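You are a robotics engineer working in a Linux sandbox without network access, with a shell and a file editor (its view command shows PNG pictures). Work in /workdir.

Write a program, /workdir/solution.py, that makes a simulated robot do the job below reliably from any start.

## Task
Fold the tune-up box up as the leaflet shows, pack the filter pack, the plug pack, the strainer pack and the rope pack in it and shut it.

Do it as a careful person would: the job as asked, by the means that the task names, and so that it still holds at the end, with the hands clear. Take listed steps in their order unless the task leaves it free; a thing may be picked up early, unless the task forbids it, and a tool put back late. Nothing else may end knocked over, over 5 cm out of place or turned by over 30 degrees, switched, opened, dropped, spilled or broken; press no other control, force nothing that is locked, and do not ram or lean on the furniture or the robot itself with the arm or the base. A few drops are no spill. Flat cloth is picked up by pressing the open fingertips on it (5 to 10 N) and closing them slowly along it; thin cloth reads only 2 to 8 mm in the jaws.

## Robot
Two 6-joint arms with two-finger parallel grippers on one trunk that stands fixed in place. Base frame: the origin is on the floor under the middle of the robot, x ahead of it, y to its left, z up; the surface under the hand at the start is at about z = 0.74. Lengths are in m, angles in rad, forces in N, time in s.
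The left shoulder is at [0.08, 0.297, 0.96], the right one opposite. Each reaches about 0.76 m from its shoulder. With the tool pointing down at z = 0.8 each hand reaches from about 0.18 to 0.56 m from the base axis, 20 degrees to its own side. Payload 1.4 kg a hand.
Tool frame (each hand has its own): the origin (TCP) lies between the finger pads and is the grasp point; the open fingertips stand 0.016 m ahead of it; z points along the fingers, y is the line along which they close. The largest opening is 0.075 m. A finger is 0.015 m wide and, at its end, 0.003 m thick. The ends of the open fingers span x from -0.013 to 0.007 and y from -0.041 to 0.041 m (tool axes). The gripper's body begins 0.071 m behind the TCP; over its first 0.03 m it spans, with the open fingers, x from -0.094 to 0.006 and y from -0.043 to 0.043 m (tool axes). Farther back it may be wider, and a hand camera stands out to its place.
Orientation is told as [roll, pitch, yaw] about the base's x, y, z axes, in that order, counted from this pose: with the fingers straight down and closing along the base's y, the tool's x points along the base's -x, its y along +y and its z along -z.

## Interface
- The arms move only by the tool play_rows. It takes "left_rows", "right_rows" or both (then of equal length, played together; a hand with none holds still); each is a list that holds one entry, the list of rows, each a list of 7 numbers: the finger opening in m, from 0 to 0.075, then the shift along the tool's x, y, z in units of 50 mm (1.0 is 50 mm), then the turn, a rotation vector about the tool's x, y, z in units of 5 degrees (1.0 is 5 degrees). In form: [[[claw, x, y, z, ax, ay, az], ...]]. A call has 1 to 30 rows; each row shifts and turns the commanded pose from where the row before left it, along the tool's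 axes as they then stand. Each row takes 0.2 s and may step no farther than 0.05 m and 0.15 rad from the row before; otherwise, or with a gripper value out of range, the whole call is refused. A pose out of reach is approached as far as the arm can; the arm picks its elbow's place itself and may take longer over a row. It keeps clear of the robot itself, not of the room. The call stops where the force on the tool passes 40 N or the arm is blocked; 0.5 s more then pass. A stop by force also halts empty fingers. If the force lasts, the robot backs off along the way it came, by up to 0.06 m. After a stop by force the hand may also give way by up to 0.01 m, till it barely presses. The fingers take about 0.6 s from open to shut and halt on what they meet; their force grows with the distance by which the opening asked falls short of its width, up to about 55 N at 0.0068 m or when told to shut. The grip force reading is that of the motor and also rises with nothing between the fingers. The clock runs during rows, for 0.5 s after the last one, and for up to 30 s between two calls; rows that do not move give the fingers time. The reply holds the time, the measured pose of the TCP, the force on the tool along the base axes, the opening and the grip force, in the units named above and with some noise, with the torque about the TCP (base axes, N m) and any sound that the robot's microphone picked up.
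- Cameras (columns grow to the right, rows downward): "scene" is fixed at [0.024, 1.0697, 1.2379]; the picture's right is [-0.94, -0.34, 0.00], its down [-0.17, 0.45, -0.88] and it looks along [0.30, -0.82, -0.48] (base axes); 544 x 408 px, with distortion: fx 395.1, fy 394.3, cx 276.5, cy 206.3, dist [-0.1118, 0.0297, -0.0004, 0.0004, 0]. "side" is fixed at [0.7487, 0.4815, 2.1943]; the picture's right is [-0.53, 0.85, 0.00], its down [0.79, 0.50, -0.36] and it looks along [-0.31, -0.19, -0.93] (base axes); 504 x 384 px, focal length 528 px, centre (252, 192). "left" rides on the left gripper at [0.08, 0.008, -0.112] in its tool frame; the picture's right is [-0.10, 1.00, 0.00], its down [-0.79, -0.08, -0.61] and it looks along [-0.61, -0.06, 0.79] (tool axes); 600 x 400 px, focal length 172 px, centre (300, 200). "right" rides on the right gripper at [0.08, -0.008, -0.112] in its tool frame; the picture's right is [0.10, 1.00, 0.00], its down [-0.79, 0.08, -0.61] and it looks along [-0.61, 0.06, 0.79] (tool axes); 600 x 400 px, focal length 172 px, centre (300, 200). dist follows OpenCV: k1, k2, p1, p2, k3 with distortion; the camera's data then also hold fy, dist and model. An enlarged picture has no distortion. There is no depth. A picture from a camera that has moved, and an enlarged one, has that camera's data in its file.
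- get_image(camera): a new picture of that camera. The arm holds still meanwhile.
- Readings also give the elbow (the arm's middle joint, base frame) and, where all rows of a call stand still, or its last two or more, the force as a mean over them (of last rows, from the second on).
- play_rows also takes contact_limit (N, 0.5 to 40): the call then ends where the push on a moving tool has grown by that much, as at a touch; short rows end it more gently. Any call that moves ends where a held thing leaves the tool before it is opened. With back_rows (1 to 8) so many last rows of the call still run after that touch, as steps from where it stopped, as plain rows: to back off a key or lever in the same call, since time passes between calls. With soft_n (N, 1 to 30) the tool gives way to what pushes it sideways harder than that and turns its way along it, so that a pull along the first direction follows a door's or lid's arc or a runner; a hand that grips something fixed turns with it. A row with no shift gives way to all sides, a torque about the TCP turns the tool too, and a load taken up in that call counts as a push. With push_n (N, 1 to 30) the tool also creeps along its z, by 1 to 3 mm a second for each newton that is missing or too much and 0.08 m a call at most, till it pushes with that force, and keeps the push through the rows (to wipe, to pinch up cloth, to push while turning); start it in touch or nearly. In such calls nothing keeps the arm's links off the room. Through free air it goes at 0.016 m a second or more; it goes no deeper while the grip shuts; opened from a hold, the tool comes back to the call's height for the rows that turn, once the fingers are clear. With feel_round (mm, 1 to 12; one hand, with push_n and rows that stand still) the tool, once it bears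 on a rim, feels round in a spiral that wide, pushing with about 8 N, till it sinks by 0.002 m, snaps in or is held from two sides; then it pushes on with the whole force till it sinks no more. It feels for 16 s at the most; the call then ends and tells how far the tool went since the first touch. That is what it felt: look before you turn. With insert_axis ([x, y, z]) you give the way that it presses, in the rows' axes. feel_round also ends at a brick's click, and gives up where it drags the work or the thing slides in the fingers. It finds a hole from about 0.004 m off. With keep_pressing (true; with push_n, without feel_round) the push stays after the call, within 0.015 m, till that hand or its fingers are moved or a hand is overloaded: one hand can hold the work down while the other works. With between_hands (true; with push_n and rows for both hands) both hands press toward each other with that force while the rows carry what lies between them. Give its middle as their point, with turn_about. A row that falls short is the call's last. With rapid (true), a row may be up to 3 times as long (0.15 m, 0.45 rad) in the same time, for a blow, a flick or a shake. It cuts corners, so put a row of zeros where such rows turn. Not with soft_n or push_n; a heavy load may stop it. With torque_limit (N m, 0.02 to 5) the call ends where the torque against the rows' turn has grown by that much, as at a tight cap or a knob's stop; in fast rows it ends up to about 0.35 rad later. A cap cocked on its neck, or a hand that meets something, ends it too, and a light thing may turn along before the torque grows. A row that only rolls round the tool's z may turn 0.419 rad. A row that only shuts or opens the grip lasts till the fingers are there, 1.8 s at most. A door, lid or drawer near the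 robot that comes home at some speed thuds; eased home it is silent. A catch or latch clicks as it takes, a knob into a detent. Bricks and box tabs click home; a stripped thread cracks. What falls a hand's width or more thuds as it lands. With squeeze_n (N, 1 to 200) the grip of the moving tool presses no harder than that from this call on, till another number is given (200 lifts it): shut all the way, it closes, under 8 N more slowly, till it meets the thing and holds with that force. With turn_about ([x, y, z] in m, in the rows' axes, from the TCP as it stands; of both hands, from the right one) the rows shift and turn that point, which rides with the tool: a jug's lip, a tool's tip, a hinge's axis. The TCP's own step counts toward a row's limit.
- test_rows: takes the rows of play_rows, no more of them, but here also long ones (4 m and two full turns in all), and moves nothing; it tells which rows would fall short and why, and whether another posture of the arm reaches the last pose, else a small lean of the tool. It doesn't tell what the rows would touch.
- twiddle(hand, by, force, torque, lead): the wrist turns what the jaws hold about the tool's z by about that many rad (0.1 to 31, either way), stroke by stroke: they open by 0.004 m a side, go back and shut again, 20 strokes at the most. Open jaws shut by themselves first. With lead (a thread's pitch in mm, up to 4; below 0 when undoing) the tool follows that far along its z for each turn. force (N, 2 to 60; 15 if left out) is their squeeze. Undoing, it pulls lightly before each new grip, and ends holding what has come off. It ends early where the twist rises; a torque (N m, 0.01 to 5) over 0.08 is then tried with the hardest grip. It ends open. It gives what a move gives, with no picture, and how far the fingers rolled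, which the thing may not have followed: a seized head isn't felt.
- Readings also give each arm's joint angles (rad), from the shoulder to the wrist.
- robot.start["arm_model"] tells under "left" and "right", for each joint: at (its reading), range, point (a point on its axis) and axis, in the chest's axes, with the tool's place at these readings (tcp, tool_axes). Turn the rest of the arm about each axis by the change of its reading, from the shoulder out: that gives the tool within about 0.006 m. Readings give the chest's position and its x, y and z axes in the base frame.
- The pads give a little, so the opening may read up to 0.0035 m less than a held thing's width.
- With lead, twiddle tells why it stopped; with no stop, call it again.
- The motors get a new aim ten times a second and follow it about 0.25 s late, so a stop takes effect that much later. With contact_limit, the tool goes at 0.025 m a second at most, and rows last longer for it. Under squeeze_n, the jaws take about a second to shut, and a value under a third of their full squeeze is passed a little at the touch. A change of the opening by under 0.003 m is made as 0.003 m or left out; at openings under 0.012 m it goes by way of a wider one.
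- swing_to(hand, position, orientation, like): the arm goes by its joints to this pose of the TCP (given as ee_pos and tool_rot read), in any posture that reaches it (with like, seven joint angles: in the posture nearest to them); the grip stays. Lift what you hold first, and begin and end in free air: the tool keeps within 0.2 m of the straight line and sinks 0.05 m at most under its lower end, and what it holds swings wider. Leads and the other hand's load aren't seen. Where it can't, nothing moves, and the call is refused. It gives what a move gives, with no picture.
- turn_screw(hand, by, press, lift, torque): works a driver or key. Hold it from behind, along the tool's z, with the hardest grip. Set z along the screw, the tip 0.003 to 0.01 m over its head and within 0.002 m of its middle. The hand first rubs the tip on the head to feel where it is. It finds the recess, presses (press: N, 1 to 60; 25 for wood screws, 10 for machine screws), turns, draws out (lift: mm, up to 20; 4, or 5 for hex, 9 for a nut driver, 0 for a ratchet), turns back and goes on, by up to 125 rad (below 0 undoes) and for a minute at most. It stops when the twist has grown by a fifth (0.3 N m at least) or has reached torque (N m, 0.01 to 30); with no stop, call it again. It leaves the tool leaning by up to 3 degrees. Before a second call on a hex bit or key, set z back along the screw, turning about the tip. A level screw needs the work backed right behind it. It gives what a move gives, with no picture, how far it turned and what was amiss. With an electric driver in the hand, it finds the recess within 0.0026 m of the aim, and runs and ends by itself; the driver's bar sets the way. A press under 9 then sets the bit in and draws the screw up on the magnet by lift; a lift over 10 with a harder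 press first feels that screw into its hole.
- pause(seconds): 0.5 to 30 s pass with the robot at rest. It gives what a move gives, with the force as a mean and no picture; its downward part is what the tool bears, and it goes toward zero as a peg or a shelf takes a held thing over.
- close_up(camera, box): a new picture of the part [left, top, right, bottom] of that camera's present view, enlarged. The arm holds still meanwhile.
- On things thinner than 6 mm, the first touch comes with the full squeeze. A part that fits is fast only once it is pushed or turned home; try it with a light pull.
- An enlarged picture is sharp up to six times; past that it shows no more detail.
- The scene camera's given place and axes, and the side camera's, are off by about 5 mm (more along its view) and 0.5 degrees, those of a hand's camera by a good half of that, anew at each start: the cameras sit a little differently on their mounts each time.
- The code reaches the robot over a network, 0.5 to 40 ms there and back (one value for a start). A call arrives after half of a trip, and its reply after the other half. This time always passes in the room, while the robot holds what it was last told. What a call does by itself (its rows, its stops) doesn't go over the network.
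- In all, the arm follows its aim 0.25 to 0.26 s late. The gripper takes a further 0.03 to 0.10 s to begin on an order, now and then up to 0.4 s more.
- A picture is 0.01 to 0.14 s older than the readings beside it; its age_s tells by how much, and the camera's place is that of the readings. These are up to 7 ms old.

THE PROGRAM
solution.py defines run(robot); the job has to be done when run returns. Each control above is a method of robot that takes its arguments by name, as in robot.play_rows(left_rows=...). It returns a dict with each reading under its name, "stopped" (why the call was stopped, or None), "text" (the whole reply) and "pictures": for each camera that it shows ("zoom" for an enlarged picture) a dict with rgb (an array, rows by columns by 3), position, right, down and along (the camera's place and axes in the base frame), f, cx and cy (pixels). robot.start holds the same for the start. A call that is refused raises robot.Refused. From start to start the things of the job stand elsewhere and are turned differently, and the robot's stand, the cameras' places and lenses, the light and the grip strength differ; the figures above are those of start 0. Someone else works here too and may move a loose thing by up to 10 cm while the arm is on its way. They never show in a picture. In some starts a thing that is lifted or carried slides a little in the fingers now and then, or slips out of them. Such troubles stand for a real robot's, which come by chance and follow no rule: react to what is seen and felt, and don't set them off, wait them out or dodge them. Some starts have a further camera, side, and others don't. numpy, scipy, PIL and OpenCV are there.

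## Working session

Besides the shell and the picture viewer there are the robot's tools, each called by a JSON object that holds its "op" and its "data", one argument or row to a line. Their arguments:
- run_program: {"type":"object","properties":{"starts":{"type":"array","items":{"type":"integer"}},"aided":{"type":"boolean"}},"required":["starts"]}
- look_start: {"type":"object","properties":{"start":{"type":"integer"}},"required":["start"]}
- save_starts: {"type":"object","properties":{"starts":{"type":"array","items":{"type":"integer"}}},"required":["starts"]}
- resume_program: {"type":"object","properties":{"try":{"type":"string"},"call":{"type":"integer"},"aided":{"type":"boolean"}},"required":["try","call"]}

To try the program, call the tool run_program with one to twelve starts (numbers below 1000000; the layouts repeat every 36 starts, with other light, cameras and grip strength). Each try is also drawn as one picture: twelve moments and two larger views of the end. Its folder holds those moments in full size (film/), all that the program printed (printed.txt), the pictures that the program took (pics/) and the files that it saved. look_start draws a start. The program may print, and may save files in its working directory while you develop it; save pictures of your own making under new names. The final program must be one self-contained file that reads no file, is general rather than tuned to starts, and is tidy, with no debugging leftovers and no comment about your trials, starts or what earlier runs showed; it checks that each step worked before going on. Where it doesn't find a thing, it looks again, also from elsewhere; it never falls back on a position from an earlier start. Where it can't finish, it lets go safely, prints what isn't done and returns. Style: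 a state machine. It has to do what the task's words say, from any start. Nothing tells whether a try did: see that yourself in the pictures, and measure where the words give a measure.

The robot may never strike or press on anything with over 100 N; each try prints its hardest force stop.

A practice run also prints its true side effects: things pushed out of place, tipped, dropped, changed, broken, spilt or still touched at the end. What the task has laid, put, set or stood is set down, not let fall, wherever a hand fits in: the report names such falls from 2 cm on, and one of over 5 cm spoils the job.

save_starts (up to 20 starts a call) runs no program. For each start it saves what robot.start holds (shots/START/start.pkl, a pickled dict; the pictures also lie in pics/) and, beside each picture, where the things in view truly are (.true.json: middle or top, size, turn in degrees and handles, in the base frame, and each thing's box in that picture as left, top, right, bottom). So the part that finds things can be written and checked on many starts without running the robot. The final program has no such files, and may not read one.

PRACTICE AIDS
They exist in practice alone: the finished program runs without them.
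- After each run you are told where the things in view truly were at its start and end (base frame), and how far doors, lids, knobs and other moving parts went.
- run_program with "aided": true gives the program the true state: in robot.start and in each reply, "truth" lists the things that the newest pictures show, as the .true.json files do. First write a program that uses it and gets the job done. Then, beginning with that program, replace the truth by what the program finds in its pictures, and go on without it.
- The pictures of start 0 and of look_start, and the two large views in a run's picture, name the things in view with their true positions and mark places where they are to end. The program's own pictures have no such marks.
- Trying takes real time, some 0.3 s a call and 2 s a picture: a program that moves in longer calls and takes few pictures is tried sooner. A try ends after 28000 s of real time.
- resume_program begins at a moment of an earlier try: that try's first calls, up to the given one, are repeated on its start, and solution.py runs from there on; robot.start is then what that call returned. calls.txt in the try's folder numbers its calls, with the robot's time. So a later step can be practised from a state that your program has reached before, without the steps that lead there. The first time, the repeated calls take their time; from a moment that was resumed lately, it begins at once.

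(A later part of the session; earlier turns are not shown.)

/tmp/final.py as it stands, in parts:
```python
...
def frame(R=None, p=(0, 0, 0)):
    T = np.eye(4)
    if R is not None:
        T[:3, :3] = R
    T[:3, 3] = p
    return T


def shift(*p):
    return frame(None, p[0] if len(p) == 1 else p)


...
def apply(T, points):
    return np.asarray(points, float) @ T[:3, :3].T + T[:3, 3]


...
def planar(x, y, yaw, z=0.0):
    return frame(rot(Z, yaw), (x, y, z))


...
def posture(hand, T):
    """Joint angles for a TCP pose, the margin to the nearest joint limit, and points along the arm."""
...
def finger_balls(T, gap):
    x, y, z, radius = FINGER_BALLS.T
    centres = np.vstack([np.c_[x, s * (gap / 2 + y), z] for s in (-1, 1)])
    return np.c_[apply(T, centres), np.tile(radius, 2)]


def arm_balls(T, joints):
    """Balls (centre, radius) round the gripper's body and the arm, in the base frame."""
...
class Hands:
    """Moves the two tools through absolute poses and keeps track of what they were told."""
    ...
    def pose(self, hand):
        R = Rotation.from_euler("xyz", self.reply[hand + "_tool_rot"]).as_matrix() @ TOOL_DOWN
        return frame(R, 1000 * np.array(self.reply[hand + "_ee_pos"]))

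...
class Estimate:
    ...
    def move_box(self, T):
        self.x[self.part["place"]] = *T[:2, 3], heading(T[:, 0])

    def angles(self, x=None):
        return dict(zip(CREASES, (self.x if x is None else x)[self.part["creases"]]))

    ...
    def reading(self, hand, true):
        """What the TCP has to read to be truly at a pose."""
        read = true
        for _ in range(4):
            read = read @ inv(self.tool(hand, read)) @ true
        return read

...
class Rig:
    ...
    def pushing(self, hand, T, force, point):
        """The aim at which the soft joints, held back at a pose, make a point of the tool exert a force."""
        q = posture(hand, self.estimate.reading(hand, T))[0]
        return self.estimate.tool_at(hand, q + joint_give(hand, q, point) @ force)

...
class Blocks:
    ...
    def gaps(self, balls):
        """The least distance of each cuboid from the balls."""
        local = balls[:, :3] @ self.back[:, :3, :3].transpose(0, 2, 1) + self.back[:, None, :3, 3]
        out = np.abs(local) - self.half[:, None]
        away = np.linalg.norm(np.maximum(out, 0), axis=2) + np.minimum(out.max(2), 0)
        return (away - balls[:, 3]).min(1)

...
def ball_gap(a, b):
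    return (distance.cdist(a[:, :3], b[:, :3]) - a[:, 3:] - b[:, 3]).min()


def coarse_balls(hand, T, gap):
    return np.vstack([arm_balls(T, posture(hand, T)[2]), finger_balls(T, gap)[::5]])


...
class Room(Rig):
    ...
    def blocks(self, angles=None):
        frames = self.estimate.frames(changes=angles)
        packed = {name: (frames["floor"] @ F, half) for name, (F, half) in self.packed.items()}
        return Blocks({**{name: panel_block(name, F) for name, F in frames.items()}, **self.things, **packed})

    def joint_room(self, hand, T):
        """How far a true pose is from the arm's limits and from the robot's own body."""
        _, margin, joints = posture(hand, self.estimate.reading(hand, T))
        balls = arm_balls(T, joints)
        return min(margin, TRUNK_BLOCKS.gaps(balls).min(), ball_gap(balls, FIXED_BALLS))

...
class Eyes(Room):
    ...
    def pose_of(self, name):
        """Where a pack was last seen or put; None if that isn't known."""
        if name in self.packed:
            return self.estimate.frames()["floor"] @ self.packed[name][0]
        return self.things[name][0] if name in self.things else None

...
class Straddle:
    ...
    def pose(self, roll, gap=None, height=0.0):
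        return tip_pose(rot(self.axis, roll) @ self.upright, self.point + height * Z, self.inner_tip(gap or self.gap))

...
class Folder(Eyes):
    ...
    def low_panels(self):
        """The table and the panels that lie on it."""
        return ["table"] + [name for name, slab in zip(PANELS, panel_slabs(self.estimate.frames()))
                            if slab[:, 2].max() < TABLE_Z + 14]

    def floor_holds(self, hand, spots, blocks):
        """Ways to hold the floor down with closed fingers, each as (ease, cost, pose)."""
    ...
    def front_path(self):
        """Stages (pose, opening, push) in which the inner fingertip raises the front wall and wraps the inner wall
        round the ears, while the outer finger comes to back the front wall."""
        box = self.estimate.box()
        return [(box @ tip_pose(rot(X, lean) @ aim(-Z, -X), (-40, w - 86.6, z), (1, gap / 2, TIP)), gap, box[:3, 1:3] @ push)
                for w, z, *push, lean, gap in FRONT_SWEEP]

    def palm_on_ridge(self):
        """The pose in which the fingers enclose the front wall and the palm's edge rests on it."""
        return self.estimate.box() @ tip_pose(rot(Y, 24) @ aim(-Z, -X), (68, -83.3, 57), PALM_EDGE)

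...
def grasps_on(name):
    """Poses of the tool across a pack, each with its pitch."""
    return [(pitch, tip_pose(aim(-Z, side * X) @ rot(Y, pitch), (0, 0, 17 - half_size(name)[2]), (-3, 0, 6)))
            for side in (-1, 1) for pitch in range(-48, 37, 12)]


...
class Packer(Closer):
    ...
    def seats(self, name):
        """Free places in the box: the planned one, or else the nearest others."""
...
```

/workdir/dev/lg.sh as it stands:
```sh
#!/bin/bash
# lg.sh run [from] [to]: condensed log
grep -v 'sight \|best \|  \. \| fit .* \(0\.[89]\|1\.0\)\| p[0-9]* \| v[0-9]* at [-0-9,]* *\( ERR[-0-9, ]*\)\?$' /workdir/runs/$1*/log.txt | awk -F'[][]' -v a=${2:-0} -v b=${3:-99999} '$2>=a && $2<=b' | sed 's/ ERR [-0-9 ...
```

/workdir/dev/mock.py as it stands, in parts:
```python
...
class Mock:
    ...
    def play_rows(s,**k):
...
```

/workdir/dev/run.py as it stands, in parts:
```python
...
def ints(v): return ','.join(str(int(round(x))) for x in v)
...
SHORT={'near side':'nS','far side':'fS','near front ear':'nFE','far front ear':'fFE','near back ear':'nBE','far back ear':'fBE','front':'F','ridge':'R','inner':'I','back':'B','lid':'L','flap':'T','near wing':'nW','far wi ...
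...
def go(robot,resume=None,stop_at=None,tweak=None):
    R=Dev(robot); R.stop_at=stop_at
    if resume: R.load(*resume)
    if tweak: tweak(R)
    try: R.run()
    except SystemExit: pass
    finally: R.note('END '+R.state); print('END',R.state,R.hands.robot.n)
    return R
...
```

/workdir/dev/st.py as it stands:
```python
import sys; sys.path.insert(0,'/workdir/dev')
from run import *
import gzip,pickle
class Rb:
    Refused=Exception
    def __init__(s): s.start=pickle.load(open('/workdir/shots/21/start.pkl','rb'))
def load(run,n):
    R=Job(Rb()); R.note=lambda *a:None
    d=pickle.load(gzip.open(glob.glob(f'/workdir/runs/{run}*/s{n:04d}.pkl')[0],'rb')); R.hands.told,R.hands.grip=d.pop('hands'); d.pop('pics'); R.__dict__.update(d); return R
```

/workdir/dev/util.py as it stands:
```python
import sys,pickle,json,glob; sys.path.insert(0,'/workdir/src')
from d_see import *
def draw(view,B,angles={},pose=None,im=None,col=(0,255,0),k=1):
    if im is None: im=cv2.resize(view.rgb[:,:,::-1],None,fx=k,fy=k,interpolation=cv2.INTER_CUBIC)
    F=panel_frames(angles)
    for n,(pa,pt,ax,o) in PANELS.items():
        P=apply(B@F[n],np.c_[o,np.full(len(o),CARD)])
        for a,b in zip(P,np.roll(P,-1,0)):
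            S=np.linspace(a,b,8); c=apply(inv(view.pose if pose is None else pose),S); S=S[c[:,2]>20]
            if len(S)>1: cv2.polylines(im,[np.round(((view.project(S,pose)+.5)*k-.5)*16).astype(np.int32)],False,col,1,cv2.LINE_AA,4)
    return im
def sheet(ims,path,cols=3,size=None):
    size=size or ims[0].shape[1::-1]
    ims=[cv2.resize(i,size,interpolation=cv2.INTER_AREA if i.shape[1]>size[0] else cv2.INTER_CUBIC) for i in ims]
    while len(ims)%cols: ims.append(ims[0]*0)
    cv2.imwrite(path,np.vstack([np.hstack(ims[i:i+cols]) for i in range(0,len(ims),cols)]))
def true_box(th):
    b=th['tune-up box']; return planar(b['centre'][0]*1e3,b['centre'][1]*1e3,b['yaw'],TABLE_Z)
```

```bash
cd /workdir; cat > /tmp/t.py <<'E'
import sys; sys.path.insert(0,'/workdir/dev')
from st import *
for run,n in (('110_start4',485),('110_start5',466),('110_start2',480),('110_start0',None)):
    if n is None: break
    R=load(run,n); print(run,{SHORT[k]:round(v) for k,v in R.estimate.angles().items() if abs(v)>2})
    for place in ((400,50,0),(380,50,0),(400,50,-10),(400,75,-10),(420,50,0),(400,100,0),(400,25,0)):
        R.estimate.move_box(planar(*place,TABLE_Z))
        touched = ["front", "ridge", "inner", "near front ear", "far front ear", *R.low_panels()]
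        B=R.blocks({"front": 90, "ridge": 90, "inner": 90}); poses,gaps,_=zip(*R.front_path())
        j=min(R.joint_room('right',T) for T in poses)-5
        worst=(99,)
        for i,T in enumerate(poses):
            body,f=arm_balls(T,posture('right',T)[2]),finger_balls(T,max(gaps))
            g=np.minimum(B.gaps(body),B.gaps(f)+np.array([99*(m in touched) for m in B.names])); worst=min(worst,(round(g.min(),1),i,B.names[g.argmin()]))
        palm=R.joint_room("right", shift(0, 10, -10) @ R.palm_on_ridge()) - 16
        balls=np.vstack([coarse_balls('right',T,g) for T,g in zip(poses,gaps)]+[coarse_balls("right", R.palm_on_ridge(), 13)])+(0,0,0,10)
        spots = [(0.1 * abs(u + 35), (u, v)) for u in (-35, -10) for v in (35, 55)]
        holds=[h for h in R.floor_holds("left", spots, B) if h[0]>=0]
        both=sorted((round(min(h[0],ball_gap(balls,coarse_balls('left',h[2],0))-12),1) for h in holds),reverse=True)[:3]
        top=sorted(holds,key=lambda h:h[1]-h[0])[:60]
        both60=max((round(min(h[0],ball_gap(balls,coarse_balls('left',h[2],0))-12),1) for h in top),default=None)
        print('  ',place,'joint %.1f'%j,worst,'palm %.1f'%palm,len(holds),both,both60)
E
OMP_NUM_THREADS=1 python3 /tmp/t.py
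```

```text
110_start4 {'R': 6, 'I': 13, 'nS': 74, 'nFE': 87, 'nBE': 100, 'fS': 84, 'fFE': 86, 'fBE': 82}
   (400, 50, 0) joint 35.3 (np.float64(36.1), 14, 'near front ear') palm -6.4 214 [15.0, 15.0, 15.0] -0.2
   (380, 50, 0) joint 38.0 (np.float64(36.1), 14, 'near front ear') palm -0.6 219 [15.0, 15.0, 15.0] -2.9
   (400, 50, -10) joint 28.7 (np.float64(36.1), 14, 'near front ear') palm 2.8 219 [15.0, 15.0, np.float64(14.6)] -6.8
   (400, 75, -10) joint 28.7 (np.float64(36.1), 14, 'near front ear') palm -0.7 221 [15.0, 15.0, np.float64(14.6)] -5.4
   (420, 50, 0) joint 32.3 (np.float64(36.1), 14, 'near front ear') palm -14.8 208 [15.0, 15.0, 15.0] 2.4
   (400, 100, 0) joint 28.9 (np.float64(36.1), 14, 'near front ear') palm -39.1 220 [15.0, 15.0, 15.0] 4.3
   (400, 25, 0) joint 37.9 (np.float64(36.1), 14, 'near front ear') palm -2.5 209 [15.0, 15.0, 15.0] -1.5
110_start5 {'R': 8, 'I': 11, 'nS': 83, 'nFE': 80, 'nBE': 85, 'fS': 77, 'fFE': 82, 'fBE': 84}
   (400, 50, 0) joint 35.2 (np.float64(34.6), 14, 'far front ear') palm -5.7 224 [15.0, 15.0, 15.0] 15.0
   (380, 50, 0) joint 37.9 (np.float64(34.6), 14, 'far front ear') palm 0.2 118 [15.0, 15.0, np.float64(14.0)] 14.0
   (400, 50, -10) joint 28.7 (np.float64(34.6), 14, 'far front ear') palm 3.4 221 [np.float64(14.5), np.float64(12.9), np.float64(11.8)] 0.9
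   (400, 75, -10) joint 28.7 (np.float64(34.6), 14, 'far front ear') palm -0.2 223 [np.float64(14.5), np.float64(12.3), np.float64(11.8)] 0.4
   (420, 50, 0) joint 32.3 (np.float64(34.6), 14, 'far front ear') palm -14.3 217 [15.0, 15.0, 15.0] 15.0
   (400, 100, 0) joint 28.7 (np.float64(34.6), 14, 'far front ear') palm -44.9 228 [15.0, 15.0, np.float64(14.0)] 11.0
   (400, 25, 0) joint 37.9 (np.float64(34.6), 14, 'far front ear') palm -1.6 222 [15.0, 15.0, 15.0] 15.0
110_start2 {'R': 8, 'I': 10, 'nS': 75, 'nFE': 78, 'nBE': 82, 'fS': 80, 'fFE': 87, 'fBE': 84}
   (400, 50, 0) joint 37.1 (np.float64(36.6), 14, 'near front ear') palm -4.0 238 [15.0, 15.0, 15.0] 1.7
   (380, 50, 0) joint 39.8 (np.float64(36.6), 14, 'near front ear') palm 1.8 241 [15.0, 15.0, 15.0] -1.2
   (400, 50, -10) joint 28.7 (np.float64(36.6), 14, 'near front ear') palm 5.2 230 [15.0, np.float64(12.9), np.float64(12.5)] 5.6
   (400, 75, -10) joint 28.7 (np.float64(36.6), 14, 'near front ear') palm 1.6 230 [15.0, np.float64(12.5), np.float64(12.3)] 5.6
   (420, 50, 0) joint 34.2 (np.float64(36.6), 14, 'near front ear') palm -12.4 233 [15.0, 15.0, 15.0] 2.7
   (400, 100, 0) joint 30.6 (np.float64(36.6), 14, 'near front ear') palm -41.8 244 [15.0, 15.0, 15.0] 15.0
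   (400, 25, 0) joint 39.7 (np.float64(36.6), 14, 'near front ear') palm -0.0 232 [15.0, 15.0, 15.0] 1.5
```

```bash
cd /workdir; grep -n "^ *52[2-6]\b" -A0 runs/110_start2/calls.txt | cut -c1-420; dev/lg.sh 110_start2 528 539 | cut -c1-150 | head; ls runs/110_start2/film
```

```text
522:522 895.3 s play_rows
523:523 896.7 s play_rows
524:524 898.7 s play_rows
525:525 899.8 s play_rows
526:526 901.0 s play_rows
[528] 903s    !! stopped in row 2 (right hand): the force passed its limit at 52 N (the reading | r -49,-85,15 F=-3,-2,17 g=12.9/1N
[528] 903s RECOVER the arm was stopped: stopped in row 2 (right hand): the force on the tool passed its limit at 52 N (the readings are from after the
[539] 918s fit s+l+r 130 0.12 d=0,0,0 {F=52 R=39 I=69 nS=79 nFE=82 fS=82 fFE=87} <moved -43,-306,5>
[539] 918s    v130 at 391,54,-9 F=0/52 R=8/39 I=10/69
[539] 918s fit s+l+r 130 0.12 d=0,0,0
[539] 918s    v130 at 391,54,-9 F=0/52 R=8/39 I=10/69
[539] 918s RECOVER the arm was stopped: stopped in row 2 (right hand): the force on the tool passed its limit at 52 N (the readings are from after the
00_0s.png
01_24s.png
02_69s.png
03_130s.png
04_179s.png
05_236s.png
06_332s.png
07_463s.png
08_609s.png
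09_759s.png
10_875s.png
11_1007s.png
```

```bash
cd /workdir; cat > /tmp/t.py <<'E'
import sys; sys.path.insert(0,'/workdir/dev')
from st import *
R=load('110_start2',480)
for place in ((391,54,-9),(390,31,-10),(378,3,0),(380,0,-10),(360,0,0),(360,25,-10),(360,25,0),(380,-25,0),(380,25,-20)):
    R.estimate.move_box(planar(*place,TABLE_Z))
    T=R.palm_on_ridge(); A=R.pushing('right',T,-30*Z,PALM_EDGE)
    q,m,_=posture('right',R.estimate.reading('right',T)); q2,m2,_=posture('right',R.estimate.reading('right',A))
    poses,gaps,_=zip(*R.front_path())
    print(place,q,round(m,1),q2,round(m2,1),'path %.0f'%min(R.joint_room('right',T) for T in poses), 'palm %.1f'%(R.joint_room("right", shift(0, 10, -10) @ R.palm_on_ridge()) - 16))
R=load('110_start1',868)
print(R.estimate.box()[:2,3],{n:ints(apply(inv(R.estimate.box()),R.pose_of(n)[:3,3])) for n in SEATS})
box=R.estimate.box(); B=R.blocks(); n='strainer'; print(len(R.seats(n)))
for S in R.seats(n)[:2]:
  row=[]
  for pitch,g in grasps_on(n):
    T=S@g
    j=min(R.joint_room('right',T),R.joint_room('right',shift(0,0,68)@T))-5
    body,f=arm_balls(T,posture('right',T)[2]),finger_balls(T,PACK_SIZES[n][1]+6)
    gb=B.gaps(body); gf=B.gaps(f)+np.array([99*(m in (n,'floor')) for m in B.names]); g_=np.minimum(gb,gf)
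    row.append(f"{pitch}:{j:.0f}/{g_.min():.0f}{SHORT.get(B.names[g_.argmin()],B.names[g_.argmin()][:2])}" if j>-5 else '-')
  print('  ',n,' '.join(row))
print({SHORT[k]:round(v) for k,v in R.estimate.angles().items()})
R=load('110_start6',957)
print(R.estimate.box()[:2,3],{n:ints(apply(inv(R.estimate.box()),R.pose_of(n)[:3,3])) for n in SEATS},{SHORT[k]:round(v) for k,v in R.estimate.angles().items()})
E
OMP_NUM_THREADS=1 python3 /tmp/t.py
```

```text
(391, 54, -9) [35.2 62.  66.5 66.1 73.1 40.7] 21.9 [35.2 63.9 67.8 65.3 72.8 41.2] 22.7 path 29 palm 6.0
(390, 31, -10) [32.9 58.5 73.7 62.8 73.6 39.4] 25.2 [32.9 60.4 74.8 62.  73.2 39.8] 26.0 path 24 palm 9.6
(378, 3, 0) [30.6 57.8 75.3 64.7 77.7 27.5] 23.3 [30.6 59.7 76.4 63.7 77.5 27.8] 24.3 path 49 palm 7.7
(380, 0, -10) [30.  53.6 83.6 58.5 74.5 36.7] 29.5 [30.  55.4 84.7 57.7 74.1 37.1] 30.3 path 14 palm 14.2
(360, 0, 0) [31.5 54.3 82.4 61.  77.4 28.3] 27.0 [31.5 56.1 83.5 59.9 77.2 28.7] 28.1 path 42 palm 11.6
(360, 25, -10) [34.4 52.6 85.5 56.5 73.1 41. ] 31.5 [34.4 54.4 86.6 55.7 72.7 41.4] 32.3 path -6 palm 16.2
(360, 25, 0) [34.3 56.9 77.1 63.1 76.4 31.1] 24.9 [34.3 58.7 78.3 62.1 76.2 31.4] 25.9 path 42 palm 9.3
(380, -25, 0) [27.2 55.6 80.  62.9 79.  24.3] 25.1 [27.2 57.4 81.1 61.8 78.8 24.6] 26.2 path 51 palm 9.7
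(380, 25, -20) [33.4 51.7 87.  53.1 70.5 50. ] 34.9 [33.4 53.4 88.1 52.6 70.1 50.5] 35.4 path -29 palm 19.7
[376.5 -32.2] {'filter': '28,-28,14', 'plug': '-57,-19,14', 'strainer': '20,-288,16', 'rope': '47,38,14'}
2
   strainer - -36:-1/-2pl -24:13/-1pl -12:32/-1pl 0:20/-1pl 12:6/-1fBE - - - - - - - - 24:-3/-9nS -
   strainer - - - - - - 24:-3/-9nS - - -36:-1/-2pl -24:13/-1pl -12:32/-1pl 0:20/-1pl 12:6/-1fBE - -
{'F': 89, 'R': 80, 'I': 99, 'B': 33, 'L': 0, 'T': 56, 'nS': 90, 'nFE': 90, 'nBE': 74, 'nW': 92, 'fS': 88, 'fFE': 90, 'fBE': 86, 'fW': 92}
[372.   -8.9] {'filter': '24,-31,14', 'plug': '-57,-18,14', 'strainer': '9,-306,16', 'rope': '42,34,14'} {'F': 89, 'R': 79, 'I': 99, 'B': 34, 'L': 0, 'T': 55, 'nS': 90, 'nFE': 90, 'nBE': 84, 'nW': 95, 'fS': 88, 'fFE': 90, 'fBE': 84, 'fW': 91}
```

```bash
cd /workdir; for s in 0 1; do echo start $s; dev/lg.sh 110_start$s | grep -B9 "RECOVER the arm" | cut -c1-150; done
```

```text
start 0
[206] 338s    v72 at 403,333,22 nS=26/25
[206] 338s == raise_sides
[213] 346s touched 0 | l -123,51,4 F=-3,-1,14 g=58.8/0N
[214] 347s pressed | l -126,52,4 F=-1,-3,21 g=59.0/0N
[215] 348s roll 0.0 | l -125,52,3 F=0,-1,22 g=51.7/9N
[216] 349s roll 5 {nS=31} | l -121,51,5 F=-4,-3,24 g=51.0/12N
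[217] 350s roll 10 {nS=37} | l -120,51,7 F=-4,-3,28 g=50.4/9N
[218] 352s roll 15 {nS=42} | l -119,51,9 F=-2,-3,28 g=48.9/10N
[219] 353s    !! stopped in row 2 (left hand): the force passed its limit at 40 N (the readings {nS=48} <moved -2,1,0> | l -121,53,14 F=2,-1,4 g=45.0/
[219] 353s RECOVER the arm was stopped: stopped in row 2 (left hand): the force on the tool passed its limit at 40 N (the readings are from after the 
--
[306] 473s shut | l 115,58,-2 F=4,-2,22 g=58.0/10N
[307] 475s roll 5 {fS=9} | l 112,59,2 F=2,-2,22 g=57.7/16N
[308] 476s roll 10 {fS=14} | l 111,58,3 F=5,-1,25 g=57.5/14N
[309] 476s roll 15 {fS=20} | l 108,59,4 F=4,-1,27 g=57.2/13N
[310] 477s roll 20 {fS=25} | l 106,59,5 F=5,-2,25 g=56.4/9N
[311] 478s roll 26 {fS=30} | l 108,60,7 F=5,-1,23 g=50.2/7N
[312] 480s roll 33 {fS=37} | l 104,60,7 F=7,-2,22 g=49.4/12N
[313] 481s roll 40 {fS=43} | l 99,60,7 F=8,-1,24 g=49.1/12N
[315] 488s    !! stopped in row 5 (left hand): the force passed its limit at 47 N (the readings {fS=21} <moved -2,0,0> | l 108,60,21 F=-2,-1,4 g=47.1/
[315] 488s RECOVER the arm was stopped: stopped in row 5 (left hand): the force on the tool passed its limit at 47 N (the readings are from after the 
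--
[762] 1248s roll 0.0 | l 109,237,1 F=-1,0,20 g=42.4/10N
[763] 1249s roll 5 {fW=32} | l 104,237,1 F=1,0,21 g=39.5/10N
[764] 1250s roll 10 {fW=37} | l 102,238,2 F=4,-2,27 g=39.5/9N
[765] 1251s roll 15 {fW=42} | l 100,239,2 F=3,-3,26 g=38.7/13N
[766] 1252s roll 20 {fW=48} | l 99,238,4 F=3,-3,25 g=38.5/12N
[767] 1253s roll 26 {fW=54} | l 96,238,3 F=3,-1,23 g=38.5/11N
[768] 1254s roll 33 {fW=61} | l 93,239,4 F=4,-3,27 g=38.2/10N
[769] 1256s roll 40 {fW=68} | l 91,240,4 F=2,-4,27 g=37.2/13N
[771] 1262s    !! stopped in row 2 (left hand): the force passed its limit at 57 N (the readings {fW=76} <moved 11,1,1> | l 107,240,22 F=-3,0,9 g=28.6
[771] 1262s RECOVER the arm was stopped: stopped in row 2 (left hand): the force on the tool passed its limit at 57 N (the readings are from after the
start 1
[566] 956s roll 0.0 | l 108,237,2 F=-2,-3,21 g=40.9/11N
[567] 958s roll 5 {fW=44} | l 103,238,3 F=2,-2,23 g=39.3/10N
[568] 960s roll 10 {fW=50} | l 102,239,4 F=2,-1,24 g=37.7/10N
[569] 961s roll 15 {fW=55} | l 99,239,4 F=2,-1,27 g=36.4/10N
[570] 962s roll 20 {fW=61} | l 99,240,6 F=1,-2,24 g=33.0/16N
[571] 963s roll 26 {fW=68} | l 96,240,5 F=3,-2,24 g=32.6/14N
[572] 964s roll 33 {fW=75} | l 93,240,4 F=2,0,25 g=32.1/12N
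[573] 965s roll 40 {fW=82} | l 91,241,5 F=3,0,26 g=31.8/9N
[575] 972s    !! stopped in row 2 (left hand): the force passed its limit at 55 N (the readings {B=35 fW=89} <moved 6,0,2> | l 102,241,16 F=-2,1,6 g=2
[575] 972s RECOVER the arm was stopped: stopped in row 2 (left hand): the force on the tool passed its limit at 55 N (the readings are from after the 
```

```bash
cd /workdir; cat dev/bends.py; for s in 0 1 2 4 5 6; do echo start $s; python3 dev/bends.py 110_start$s 2>&1 | cut -c1-160; done | head -120
```

```text
"""one line per bend: python3 dev/bends.py RUN"""
import sys,glob,re
for d in sorted(glob.glob(f'/workdir/runs/{sys.argv[1]}*')):
    print(d.split('/')[-1]); cur=[]
    for l in list(open(d+'/log.txt'))+['[0] 0s == end']:
        t=l.split(' ',2)[2].strip(); n=l.split(']')[0][1:]
        if t.startswith('=='):
            if len(cur)>1: print('  ',' '.join(cur))
            cur=[n+':']
        elif t.startswith(('shut','roll')):
            m=re.search(r'F=(\S+) g=([\d.]+)/(\d+)N',t); a=re.search(r'\{(.*?)\}',t)
            cur.append(f"{t.split()[1] if t[0]=='r' else 'sh'}[{m[1].split(',')[2]} {float(m[2]):.0f}/{m[3]}{' '+a[1].split('=')[1].split()[0]+'°' if a else ''}]")
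        elif t.startswith('!!'): 
            if 'changed' not in t and 'as much' not in t: cur.append('!!'+t[25:50])
        elif t.startswith('RECOVER'): cur.append(t[:50])
        elif re.match(r'v\d+ at',t) and '=' in t and len(cur)>1: cur.append('-> '+' '.join(x for x in t.split() if '=' in x))
start 0
110_start0
   90: RECOVER the rope pack is not where it was
   114: !!t hand): the held he tool RECOVER the rope pack is not in the fingers
   152: sh[17 61/10] 5[22 61/15 8°] 10[23 61/14 13°] 15[26 60/12 19°] 20[28 60/9 25°] 26[24 51/0 9°] 33[24 31/0] 40[24 30/0] 39[4 38/0] -> nS=9/9
   184: 0.0[20 58/8] 5[19 57/15 13°] 10[27 57/13 19°] 15[28 57/11 25°] 20[21 50/14 28°] 26[28 49/12 35°] 33[31 49/11 42°] 40[27 49/12 49°] 39[4 57/0 25°] -> nS=
   206: 0.0[22 52/9] 5[24 51/12 31°] 10[28 50/9 37°] 15[28 49/10 42°] !! hand): the force passed  RECOVER the arm was stopped: stopped in row 2 (lef -> nS=26/26
   229: 0.0[22 51/9] 5[22 46/14 32°] 10[23 46/12 37°] 15[27 46/12 42°] 20[26 45/10 47°] 26[29 45/16 54°] 33[28 45/14 61°] 40[27 44/11 68°] 39[4 52/0 38°] -> nS=
   251: 0.0[19 36/3 52°] 5[19 30/0 63°] 10[29 30/0 68°] 15[28 30/0 73°] 20[26 30/0 78°] 26[28 29/0 84°] 33[29 29/0 90°] 40[29 29/0 97°] 39[3 36/1 84°] -> nS=55/
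   272: 18[19 43/0 95°] 35.0[16 34/0 116°] 35.0[11 17/1 127°] 12[16 68/0 74°] -> nS=74/74
   288: sh[22 58/10] 5[22 58/16 9°] 10[25 58/14 14°] 15[27 57/13 20°] 20[25 56/9 25°] 26[23 50/7 30°] 33[22 49/12 37°] 40[24 49/12 43°] !! hand): the force pass
   326: 0.0[21 49/9] 5[22 48/10 27°] 10[22 48/10 32°] 15[26 48/15 37°] 20[25 48/14 42°] 26[26 47/13 48°] 33[35 47/12 54°] 40[26 47/10 62°] 39[8 54/0 28°] -> fS=
   351: 0.0[22 37/4 48°] 5[23 30/0 63°] 10[26 29/0 69°] 15[26 29/0 74°] 20[25 29/0 79°] 26[25 29/0 85°] 33[33 29/0 92°] 40[36 29/0 98°] 39[10 37/0 87°] -> fS=55
   374: 18[9 46/0 91°] 35.0[9 33/0 116°] 35.0[12 20/1 126°] 12[8 67/0 74°] -> fS=73/74
   391: 18[17 48/0 101°] 35.0[13 42/0 118°] 35.0[9 27/4 136°] 12[4 68/0 83°] -> fS=82/83
   407: 18[19 49/0 101°] 35.0[15 43/0 118°] !! hand): the held te tool; 35.0[3 14/1] 12[1 68/0 77°] -> nS=77/77
   526: sh[26 68/11] 5[28 68/15 5°] 10[28 68/13 8°] 15[27 67/11 11°] 20[27 36/0 0°] 26[27 32/0] 33[27 32/0] 40[26 32/0] 39[12 38/0] -> R=-0/0
   559: sh[22 63/10] 5[22 62/12 4°] 10[23 62/10 7°] 15[26 61/11 11°] 20[22 37/0 0°] 26[24 32/0] 33[23 32/0] 40[24 32/0] 39[9 40/0] -> R=0/0
   591: sh[21 66/12] 5[21 66/10 4°] 10[24 65/9 8°] 15[26 64/10 10°] 20[25 63/10 13°] 26[22 53/14 19°] 33[24 52/13 26°] 40[26 47/13 5°] 39[8 55/0 -0°] -> R=8/-0 
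   624: sh[23 30/22 20°] -> F=88/90
   701: sh[20 49/11] 5[21 49/16 11°] 10[26 48/14 16°] 15[27 48/13 21°] 20[26 48/11 27°] 26[23 42/14 30°] 33[22 42/14 36°] 40[23 37/0 23°] 39[8 30/0 16°] -> fW=1
   730: 0.0[23 45/10] 5[21 44/9 22°] 10[24 42/10 27°] 15[26 42/9 32°] 20[24 42/13 37°] 26[25 41/12 42°] 33[21 41/10 49°] 40[24 40/15 57°] 39[12 49/0 25°] -> fW=
   753: 0.0[20 42/10] 5[21 40/10 32°] 10[27 40/9 37°] 15[26 39/13 42°] 20[25 38/12 48°] 26[23 38/11 54°] 33[27 38/10 61°] 40[27 37/13 68°] !! hand): the force p
   781: 18[18 46/1 82°] 35.0[14 34/0 109°] 35.0[8 21/0 124°] 12[5 68/0 72°] -> fW=72/72
   799: 18[18 46/0 94°] 35.0[16 36/0 117°] 35.0[13 14/0 151°] 12[8 67/0 92°] -> fW=92/92
   816: sh[23 51/10] 5[27 50/15 9°] 10[28 50/14 14°] 15[27 50/12 20°] 20[26 49/8 26°] 26[21 42/11 30°] 33[20 41/10 38°] 40[24 41/9 44°] !! hand): the held te to
   843: 0.0[22 48/7] 5[26 44/10 28°] 10[23 40/13 34°] 15[25 40/13 40°] 20[25 40/12 45°] 26[22 40/10 50°] 33[24 39/15 58°] 40[25 39/14 65°] !! hand): the held te
   864: 0.0[15 31/4 52°] 5[15 26/1 63°] 10[20 26/0 69°] 15[26 26/0 74°] 20[25 26/0 79°] 26[25 25/0 84°] 33[28 25/0 91°] 40[29 25/0 98°] 39[5 32/1 84°] -> T=56/5
   885: sh[16 49/14] 5[14 49/11 8°] 10[19 49/10 14°] 15[21 48/12 19°] 20[23 47/11 25°] 26[24 41/16 29°] 33[26 41/15 36°] 40[21 41/15 43°] 39[3 49/0 21°] -> nW=2
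   915: 0.0[14 41/10] 5[15 41/15 26°] 10[22 40/13 31°] 15[24 40/11 36°] 20[28 40/10 42°] 26[28 40/16 48°] 33[27 39/14 55°] 40[26 39/13 62°] 39[2 47/0 34°] -> nW
   936: 0.0[15 26/4 58°] 5[18 26/1 64°] 10[21 26/0 70°] 15[28 26/0 74°] 20[26 25/0 79°] 26[26 25/0 85°] 33[31 25/0 92°] 40[31 24/0 98°] 39[4 31/3 83°] -> nW=56/
   957: 18[13 47/0 94°] 35.0[13 35/0 118°] 35.0[9 20/3 128°] 12[10 68/0 72°] -> nW=72/72
   973: 18[19 46/0 95°] 35.0[18 36/0 118°] 35.0[14 19/0 146°] 12[14 67/0 93°] -> nW=89/93
start 1
110_start1
   109: sh[23 62/9] 5[24 61/12 9°] 10[28 61/11 15°] 15[27 60/15 21°] 20[26 59/11 26°] 26[24 58/9 34°] 33[22 43/0 12°] 40[18 30/0] 39[7 38/0] -> fS=13/12
   138: 0.0[19 54/12] 5[22 54/10 18°] 10[22 53/12 23°] 15[26 53/10 28°] 20[25 51/11 34°] 26[25 51/10 40°] 33[22 49/13 46°] 40[24 49/12 53°] 39[8 57/0 26°] -> fS
   162: 0.0[21 52/10] 5[21 50/11 32°] 10[25 50/9 37°] 15[26 49/10 42°] 20[24 48/10 47°] 26[24 46/10 54°] 33[23 45/12 61°] 40[24 44/10 68°] 39[9 53/0 40°] -> fS=
   183: 0.0[21 37/5 50°] 5[23 29/0 64°] 10[24 29/0 70°] 15[25 29/0 75°] 20[25 29/0 80°] 26[28 29/0 85°] 33[30 28/0 92°] 40[27 28/0 98°] 39[8 36/0 89°] -> fS=56/
   205: 18[18 50/1 89°] 35.0[15 34/0 118°] 35.0[12 20/4 135°] 12[6 68/0 81°] -> fS=80/81
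   221: sh[21 61/12] 5[26 61/9 8°] 10[27 60/16 14°] 15[27 60/13 20°] 20[30 59/10 26°] 26[26 58/10 33°] 33[20 49/15] 40[24 49/15 42°] 39[4 56/0 20°] -> nS=20/20
   250: 0.0[15 55/7] 5[15 54/9 25°] 10[26 54/15 31°] 15[28 53/12 37°] 20[28 53/9 42°] 26[30 51/10 49°] 33[21 47/11 54°] 40[28 47/11 61°] 39[2 55/0 34°] -> nS=34
   270: 0.0[21 49/10] 5[19 46/10 41°] 10[25 45/12 46°] 15[25 43/11 52°] 20[28 41/15 57°] 26[24 41/13 64°] 33[26 40/9 71°] 40[28 39/13 78°] !! hand): the held te
   291: 18[18 43/1 90°] 35.0[15 30/0 116°] 35.0[12 19/4 130°] 12[9 68/0 79°] -> nS=79/79
   392: sh[22 65/12] 5[23 64/11 5°] 10[25 64/10 8°] 15[26 64/14 11°] 20[26 63/11 13°] 26[24 61/10 16°] 33[20 52/16 13°] 40[21 52/13 34°] 39[8 59/0 1°] -> R=8/2 
   425: sh[20 28/22 27°] !!t hand): the held he tool -> F=86/90
   502: sh[22 50/14] 5[20 50/13 9°] 10[24 49/12 15°] 15[26 49/9 20°] 20[26 48/14 26°] 26[26 48/10 33°] 33[23 41/7 36°] 40[22 41/16 43°] 39[10 49/0 21°] -> fW=22
   531: 0.0[21 45/13] 5[24 45/11 27°] 10[24 45/9 33°] 15[27 44/14 39°] 20[26 44/11 44°] 26[23 40/16 48°] 33[23 40/14 56°] 40[25 39/12 63°] 39[13 47/0 36°] -> fW
   554: 0.0[21 41/11] 5[23 39/10 44°] 10[24 38/10 50°] 15[27 36/10 55°] 20[24 33/16 61°] 26[24 33/14 68°] 33[25 32/12 75°] 40[26 32/9 82°] !! hand): the force p
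   585: 18[16 50/2 89°] 35.0[20 36/0 118°] 35.0[16 21/1 141°] 12[10 68/0 93°] -> fW=93/93
   604: sh[22 50/14] 5[26 50/13 8°] 10[26 50/12 14°] 15[29 49/10 19°] 20[29 49/15 25°] 26[25 48/10 32°] 33[22 41/8 36°] 40[27 41/15 44°] 39[4 49/0 22°] -> T=20/
   636: 0.0[21 46/13] 5[22 46/11 28°] 10[27 46/15 33°] 15[27 45/13 39°] 20[27 44/11 44°] 26[25 43/9 51°] 33[21 39/12 57°] 40[27 39/12 64°] 39[5 47/0 36°] -> T=3
   658: 0.0[21 40/6] 5[21 32/5 55°] 10[27 26/0 69°] 15[29 26/0 75°] 20[30 26/0 79°] 26[27 26/0 85°] 33[27 26/0 92°] 40[26 24/0 100°] 39[6 33/0 86°] -> T=56/56
   680: sh[19 52/13] 5[23 51/11 9°] 10[28 51/9 15°] 15[25 50/15 21°] 20[25 50/13 26°] 26[27 49/10 34°] 33[26 48/9 41°] 40[20 41/16 43°] 39[3 48/0 21°] -> nBE=80
   707: 0.0[17 44/9] 5[17 43/10 26°] 10[26 42/16 31°] 15[24 42/14 37°] 20[27 42/12 42°] 26[28 41/10 48°] 33[26 40/9 55°] 40[26 39/13 62°] 39[5 48/0 35°] -> nBE=
   728: 0.0[18 40/8] 5[25 37/13 42°] 10[18 35/10 48°] 15[22 35/10 53°] 20[27 34/14 58°] 26[26 34/12 65°] 33[30 33/10 72°] 40[27 32/12 80°] !! hand): the held te
   750: 18[20 46/0 92°] 35.0[14 34/0 118°] 35.0[14 16/0 148°] 12[13 68/0 92°] -> nBE=77/86 nW=94/92
   860: RECOVER there is no place on the table for this st -> nBE=74/86
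   868: RECOVER there is no place on the table for this st -> nBE=74/86
start 2
110_start2
   95: !!ht hand): the heldthe too RECOVER the arm was stopped on its way: stopped in
   125: sh[20 58/9] 5[23 57/12 6°] 10[24 57/11 12°] 15[27 56/10 17°] 20[24 42/0 4°] 26[26 31/0] 33[27 30/0] 40[27 30/0] 39[2 38/0] -> nS=5/4
   156: sh[21 56/9] 5[23 55/12 10°] 10[26 55/11 15°] 15[27 55/9 21°] 20[23 53/11 26°] 26[28 53/9 32°] 33[26 49/16 38°] 40[26 49/14 45°] 39[2 56/0 21°] -> nS=20/
   186: 0.0[18 53/10] 5[22 52/12 25°] 10[25 52/10 31°] 15[28 51/12 36°] 20[27 50/9 42°] 26[26 49/9 48°] 33[26 47/10 55°] 40[27 47/16 62°] 39[4 55/0 35°] -> nS=3
   207: 0.0[18 42/6 42°] 5[21 30/3 61°] 10[26 29/0 67°] 15[26 29/0 72°] 20[27 29/0 77°] 26[25 29/0 83°] 33[28 28/0 90°] 40[28 28/0 97°] 39[3 36/1 84°] -> nS=54/
   238: 18[20 43/0 94°] 35.0[20 34/0 116°] 35.0[14 18/2 134°] 12[14 67/0 78°] -> nS=78/78
   253: sh[22 60/10] 5[24 60/16 8°] 10[25 59/14 15°] 15[26 59/12 20°] 20[25 58/9 26°] 26[25 57/9 32°] 33[20 49/14 36°] 40[21 49/11 42°] 39[8 56/0 21°] -> fS=22/
   286: 0.0[21 52/11] 5[22 52/9 27°] 10[25 51/11 32°] 15[25 51/9 37°] 20[25 49/11 42°] 26[22 47/16 48°] 33[26 47/15 55°] 40[28 47/13 62°] 39[9 54/0 35°] -> fS=3
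   307: 0.0[21 48/9] 5[23 40/5 49°] 10[23 30/3 66°] 15[26 30/0 72°] 20[24 29/0 78°] 26[23 29/0 83°] 33[24 29/0 90°] 40[26 29/0 96°] 39[8 37/1 86°] -> fS=54/55
   328: 18[19 44/0 94°] 35.0[20 34/0 116°] 35.0[12 17/4 135°] 12[4 68/0 81°] -> fS=80/81
   428: sh[21 65/9] 5[23 64/16 4°] 10[26 64/14 7°] 15[25 64/10 11°] 20[24 62/12 13°] 26[24 60/10 15°] 33[19 52/10 13°] 40[23 51/15 9°] 39[11 59/0 0°] -> R=8/0 I
   460: RECOVER no room to roll the front wall over -> R=8/0 I=10/18
   480: sh[21 35/20 112°] !!t hand): the held he tool !!t hand): the held he tool !!r -49,-84,22 F=0,1,2 g=13 !!t hand): the force passed RECOVER the arm was st
start 4
110_start4
   107: sh[23 57/14] 5[22 57/13 9°] 10[26 56/11 14°] 15[27 56/10 20°] 20[25 55/12 25°] 26[27 55/10 32°] 33[25 49/12 36°] 40[25 49/11 44°] 39[5 56/0 21°] -> fS=2
   136: 0.0[21 52/8] 5[24 52/14 26°] 10[25 52/11 32°] 15[28 51/10 38°] 20[27 50/12 43°] 26[27 50/9 49°] 33[26 47/16 55°] 40[28 47/15 62°] 39[8 54/0 34°] -> fS=3
   158: 0.0[22 48/6] 5[24 41/12 43°] 10[23 41/10 48°] 15[26 40/15 54°] 20[27 40/13 59°] 26[27 40/12 65°] 33[25 39/13 74°] 40[26 38/11 81°] !! hand): the held te
   180: 18[18 50/2 81°] 35.0[18 30/0 114°] 35.0[16 16/4 130°] 12[8 68/0 74°] -> fS=74/74
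   196: 18[18 52/0 95°] 35.0[16 42/0 116°] 35.0[12 24/5 137°] 12[2 68/0 83°] -> fS=82/83
   211: sh[20 60/8] 5[23 59/12 8°] 10[28 59/11 14°] 15[26 58/10 19°] 20[28 58/14 25°] 26[28 57/10 32°] 33[18 49/13 35°] 40[25 48/16 43°] 39[3 56/0 21°] -> nS=21
   252: 0.0[21 55/8] 5[22 54/11 27°] 10[23 53/12 32°] 15[26 53/10 38°] 20[26 52/12 44°] 26[25 50/9 50°] 33[28 49/10 57°] 40[24 47/14 63°] 39[4 54/0 36°] -> nS=3
   273: 0.0[20 48/10] 5[20 38/4 55°] 10[23 30/0 69°] 15[29 30/0 75°] 20[26 29/0 80°] 26[27 29/0 86°] 33[26 29/0 92°] 40[27 29/0 98°] 39[3 37/0 88°] -> nS=56/56
   294: 18[18 49/0 90°] 35.0[14 33/0 118°] 35.0[10 15/4 135°] 12[8 68/0 80°] -> nS=79/80
   411: sh[22 61/12] 5[24 61/10 4°] 10[25 61/9 7°] 15[26 60/14 10°] 20[25 60/11 13°] 26[25 58/10 16°] 33[24 53/10 24°] 40[20 52/14 12°] 39[9 60/0 1°] -> R=8/1 I
   445: RECOVER there is no place on the table for this st -> R=7/1 I=10/17 nBE=99/86
   455: RECOVER there is no place on the table for this st -> R=7/1 I=10/17 nBE=99/86
   461: RECOVER there is no place on the table for this st -> I=11/17 nBE=99/86
   467: RECOVER there is no place on the table for this st -> nBE=100/86
   473: RECOVER there is no place on the table for this st -> nBE=100/86
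   479: RECOVER there is no place on the table for this st -> nBE=100/86
   485: RECOVER there is no place on the table for this st -> nBE=100/86
start 5
110_start5
   77: RECOVER a pose is out of the arm's reach
   121: sh[21 56/14] 5[22 55/12 8°] 10[24 55/11 13°] 15[25 55/10 18°] 20[26 54/12 23°] 26[26 31/0 7°] 33[24 30/0] 40[28 30/0] 39[7 38/0] -> fS=7/7
   152: 0.0[19 56/12] 5[21 56/11 13°] 10[25 56/11 17°] 15[26 55/10 22°] 20[25 55/12 27°] 26[26 54/10 34°] 33[24 49/16 39°] 40[23 49/15 46°] 39[7 57/0 23°] -> fS
   173: 0.0[21 52/10] 5[21 52/9 29°] 10[26 51/10 34°] 15[25 50/11 40°] 20[26 49/9 45°] 26[24 48/9 51°] 33[25 46/10 58°] 40[27 46/16 65°] 39[6 55/0 36°] -> fS=37
   194: 0.0[21 44/8] 5[23 30/2 59°] 10[24 30/0 66°] 15[25 30/0 71°] 20[25 30/0 76°] 26[25 29/0 82°] 33[28 29/0 89°] 40[32 29/0 96°] 39[8 37/0 86°] -> fS=54/55
   216: 18[20 48/0 90°] 35.0[19 32/0 118°] 35.0[12 16/4 135°] 12[8 68/0 80°] -> fS=79/80
   232: -9.0[23 60/12] -3[22 60/16 7°] 5[23 59/14 16°] 10[26 59/12 22°] 15[27 58/15 28°] 20[28 58/12 34°] 26[27 57/12 41°] 33[21 49/8 46°] 40[28 49/15 52°] 39[3
   254: 0.0[19 51/10] 5[22 50/12 34°] 10[25 48/12 39°] 15[27 48/10 45°] 20[25 47/10 50°] 26[25 45/9 56°] 33[27 44/11 64°] 40[28 43/15 71°] 39[4 51/0 40°] -> nS=
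   274: 18[20 42/1 88°] 35.0[18 26/0 118°] 35.0[12 12/3 128°] 12[14 67/0 75°] -> nS=75/75
   289: 18[20 49/0 101°] 35.0[18 42/0 120°] 35.0[16 30/4 136°] 12[2 68/0 83°] -> nS=83/83
   393: sh[22 66/14] 5[24 66/13 5°] 10[27 65/11 8°] 15[25 64/14 11°] 20[27 64/11 14°] 26[26 62/9 18°] 33[19 52/16 14°] 40[20 52/13 33°] 39[7 60/0 1°] -> R=9/3 I
   427: RECOVER there is no place on the table for this st -> R=9/3 I=9/17
   438: RECOVER there is no place on the table for this st -> R=9/3 I=10/17
   445: RECOVER there is no place on the table for this st -> R=9/3 I=10/17
   452: RECOVER there is no place on the table for this st -> I=10/17
   459: RECOVER there is no place on the table for this st -> I=11/17
   466: RECOVER there is no place on the table for this st -> I=11/17
start 6
110_start6
   85: RECOVER the strainer pack is not where it was
   124: RECOVER the plug pack did not come to rest where i
   137: RECOVER the plug pack did not come to rest where i
   158: sh[23 59/14] 5[27 59/13 9°] 10[28 58/12 15°] 15[27 58/9 20°] 20[27 57/15 26°] 26[27 56/10 33°] 33[22 45/0 12°] 40[16 29/0] 39[4 36/0] -> fS=11/11
   188: 0.0[23 54/13] 5[24 54/12 17°] 10[24 54/11 22°] 15[26 53/9 28°] 20[27 52/12 33°] 26[26 52/10 39°] 33[24 49/16 45°] 40[26 49/16 52°] 39[8 56/0 27°] -> fS=
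   211: 0.0[21 49/8] 5[22 47/10 33°] 10[24 46/11 39°] 15[27 45/9 44°] 20[26 45/16 49°] 26[25 45/15 55°] 33[23 44/13 62°] 40[23 44/10 70°] 39[8 52/0 40°] -> fS=3
```

```bash
cd /workdir; grep -rhoi ".\{0,140\}out of reach.\{0,220\}" runs/*/printed.txt runs/*/log.txt | sed 's/[0-9.]\+/N/g' | sort | uniq -c | sort -rn | head -8 | cut -c1-420; dev/lg.sh 110_start6 112 140 | cut -c1-150;  dev/lg.sh 110_start5 60 112 | cut -c1-150; dev/lg.sh 110_start6 | grep -B8 -A12 "no room to fold the near" | cut -c1-130
```

```text
      7    !! out of reach
      1 t_tool_rot', 'left_contact_force', 'left_wrist_torque', 'left_finger_gap', 'left_grip_force', 'left_joint angles', 'left_elbow', 'left hand out of reach, approached as far as the arm can', 'right_ee_pos', 'right_tool_rot', 'right_contact_force', 'right_wrist_torque', 'right_finger_gap', 'right_grip_force', 'right_joint angles', 'right_elbow', "left joints allow a turn a
      1 roll_front_wall: the arm was stopped: out of reach
      1 left hand out of reach, approached as far as the arm can: row N (row N: the arm would m [-N  N  -N]
      1 [N] Ns RECOVER the arm was stopped: out of reach
      1 [N] Ns    !! out of reach {R=N} | r -N,-N,N F=N,N,N g=N/NN
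      1 [N] Ns    !! out of reach {F=N nS=N fS=N} | l -N,-N,N F=-N,N,N g=N/NN
      1 [N] Ns    !! out of reach {F=N R=N I=N nS=N nFE=N fS=N fFE=N} | r -N,-N,N F=N,N,N g=N/NN
[113] 175s    !! stopped in row 3 (right hand): the force changed by as much as was asked; the  | r 188,-617,10 F=0,-1,0 g=29.2/13N
[113] 175s down strainer -0.6 | r 188,-617,10 F=0,-1,0 g=29.2/13N
[117] 177s == make_room
[123] 188s took plug | r 242,-214,8 F=3,2,2 g=24.5/14N
[124] 189s == make_room
[126] 194s held plug -8,-1,-12 0,1,0 0.9 0.53
[128] 198s down plug -9.4 | r 268,-610,9 F=-1,0,2 g=24.5/14N
[128] 198s RECOVER the plug pack did not come to rest where it should
[137] 200s == make_room
[139] 203s held plug -6,-1,-10 0,-1,0 0.9 0.53
[61] 111s took filter | r -173,-287,10 F=4,1,2 g=50.7/11N
[62] 112s == make_room
[64] 118s held filter 0,1,-7 0,0,0 0.3 0.56
[66] 122s down filter -6.1 | r -304,-611,10 F=-2,1,8 g=50.7/12N
[69] 125s == make_room
[76] 137s took plug | r -39,-284,7 F=1,0,0 g=24.6/14N
[77] 138s == make_room
[79] 143s held plug -7,1,12 0,-29,0 0.3 0.50
[79] 143s RECOVER a pose is out of the arm's reach
[87] 145s == make_room
[89] 149s held plug 3,1,-7 0,1,0 0.4 0.50
[91] 153s down plug -7.8 | r -153,-661,4 F=-4,2,3 g=24.6/14N
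[94] 155s == make_room
[100] 168s took strainer | r -213,-180,8 F=0,0,0 g=29.3/12N
[101] 170s == make_room
[103] 175s held strainer -1,0,1 0,0,0 0.4 0.53
[105] 179s    !! stopped in row 2 (right hand): the force changed by as much as was asked; the  | r -353,-492,8 F=0,0,-1 g=29.3/13N
[105] 179s down strainer 2.9 | r -353,-492,8 F=0,0,-1 g=29.3/13N
[108] 181s == make_room
[108] 181s == raise_sides
[737] 1164s roll 26 {T=83} | l 37,310,6 F=0,3,28 g=23.8/0N
[738] 1165s roll 33 {T=90} | l 38,308,8 F=0,3,28 g=23.6/0N
[739] 1166s roll 40 {T=97} | l 40,306,10 F=0,1,30 g=23.4/0N
[741] 1174s roll 39 {T=85} | l 42,311,16 F=1,0,6 g=31.1/0N
[745] 1177s    v172 at 354,-3,10 T=53/55
[745] 1177s == fold_lid_edges
[750] 1188s gripped | l -96,63,50 F=0,-1,0 g=2.3/24N
[751] 1190s dragged <moved 6,0,-9> | l -80,77,50 F=-1,-1,1 g=2.3/24N
[755] 1192s RECOVER no room to fold the near wing
[762] 1200s fit s+l+r 130 0.79 d=-1,1,0
[767] 1200s == fold_lid_edges
[769] 1208s fit l 0 0.74 d=0,1,0
[771] 1212s gripped <moved 2,2,1> | l -96,62,51 F=2,0,1 g=2.3/24N
[772] 1214s dragged | l -94,63,51 F=-3,1,2 g=2.3/24N
[784] 1226s touched 0 | l -114,212,4 F=2,-2,22 g=57.2/0N
[785] 1226s pressed | l -115,212,3 F=-1,-1,22 g=57.2/0N
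[786] 1227s level 0.4 lever 31
[787] 1228s level 0.8 lever 27
[788] 1229s level 1.2 lever 30
[789] 1230s level 1.6 lever 25
[790] 1231s level 2.0 lever 24
```

```bash
cd /workdir; cat > solution.py <<'E'
import sys; sys.path.insert(0,'/workdir/dev')
from run import *
def run(robot):
    H=Hands(robot)
    def show(t):
        r=H.reply; print(t,H.pose('left')[:3,3],H.pose('right')[:3,3],r['stopped'],[l for l in r['text'].split('\n') if 'reach' in l or 'command' in l])
    def rows(h,d,n):
        R=H.pose(h)[:3,:3]; H.reply=robot.play_rows(**{h+'_rows':[[[.075,*(R.T@d/50),0,0,0]]*n]})
    rows('left',np.array([40.,0,0]),9); show('far')
    rows('left',np.array([0.,0,0]),1); show('zero')
    rows('left',np.array([-40.,0,0]),9); show('back')
    H.told={h:H.pose(h) for h in HANDS}
    H.go('left',frame(TOOL_DOWN,(350,80,900))); H.go('right',frame(TOOL_DOWN,(350,-120,900))); show('near')
    rows('right',np.array([0.,20,0]),8); show('into')
    rows('right',np.array([0.,0,0]),1); show('zero')
    rows('right',np.array([0.,-20,0]),8); show('back')
E
```

```text
(no output)
```

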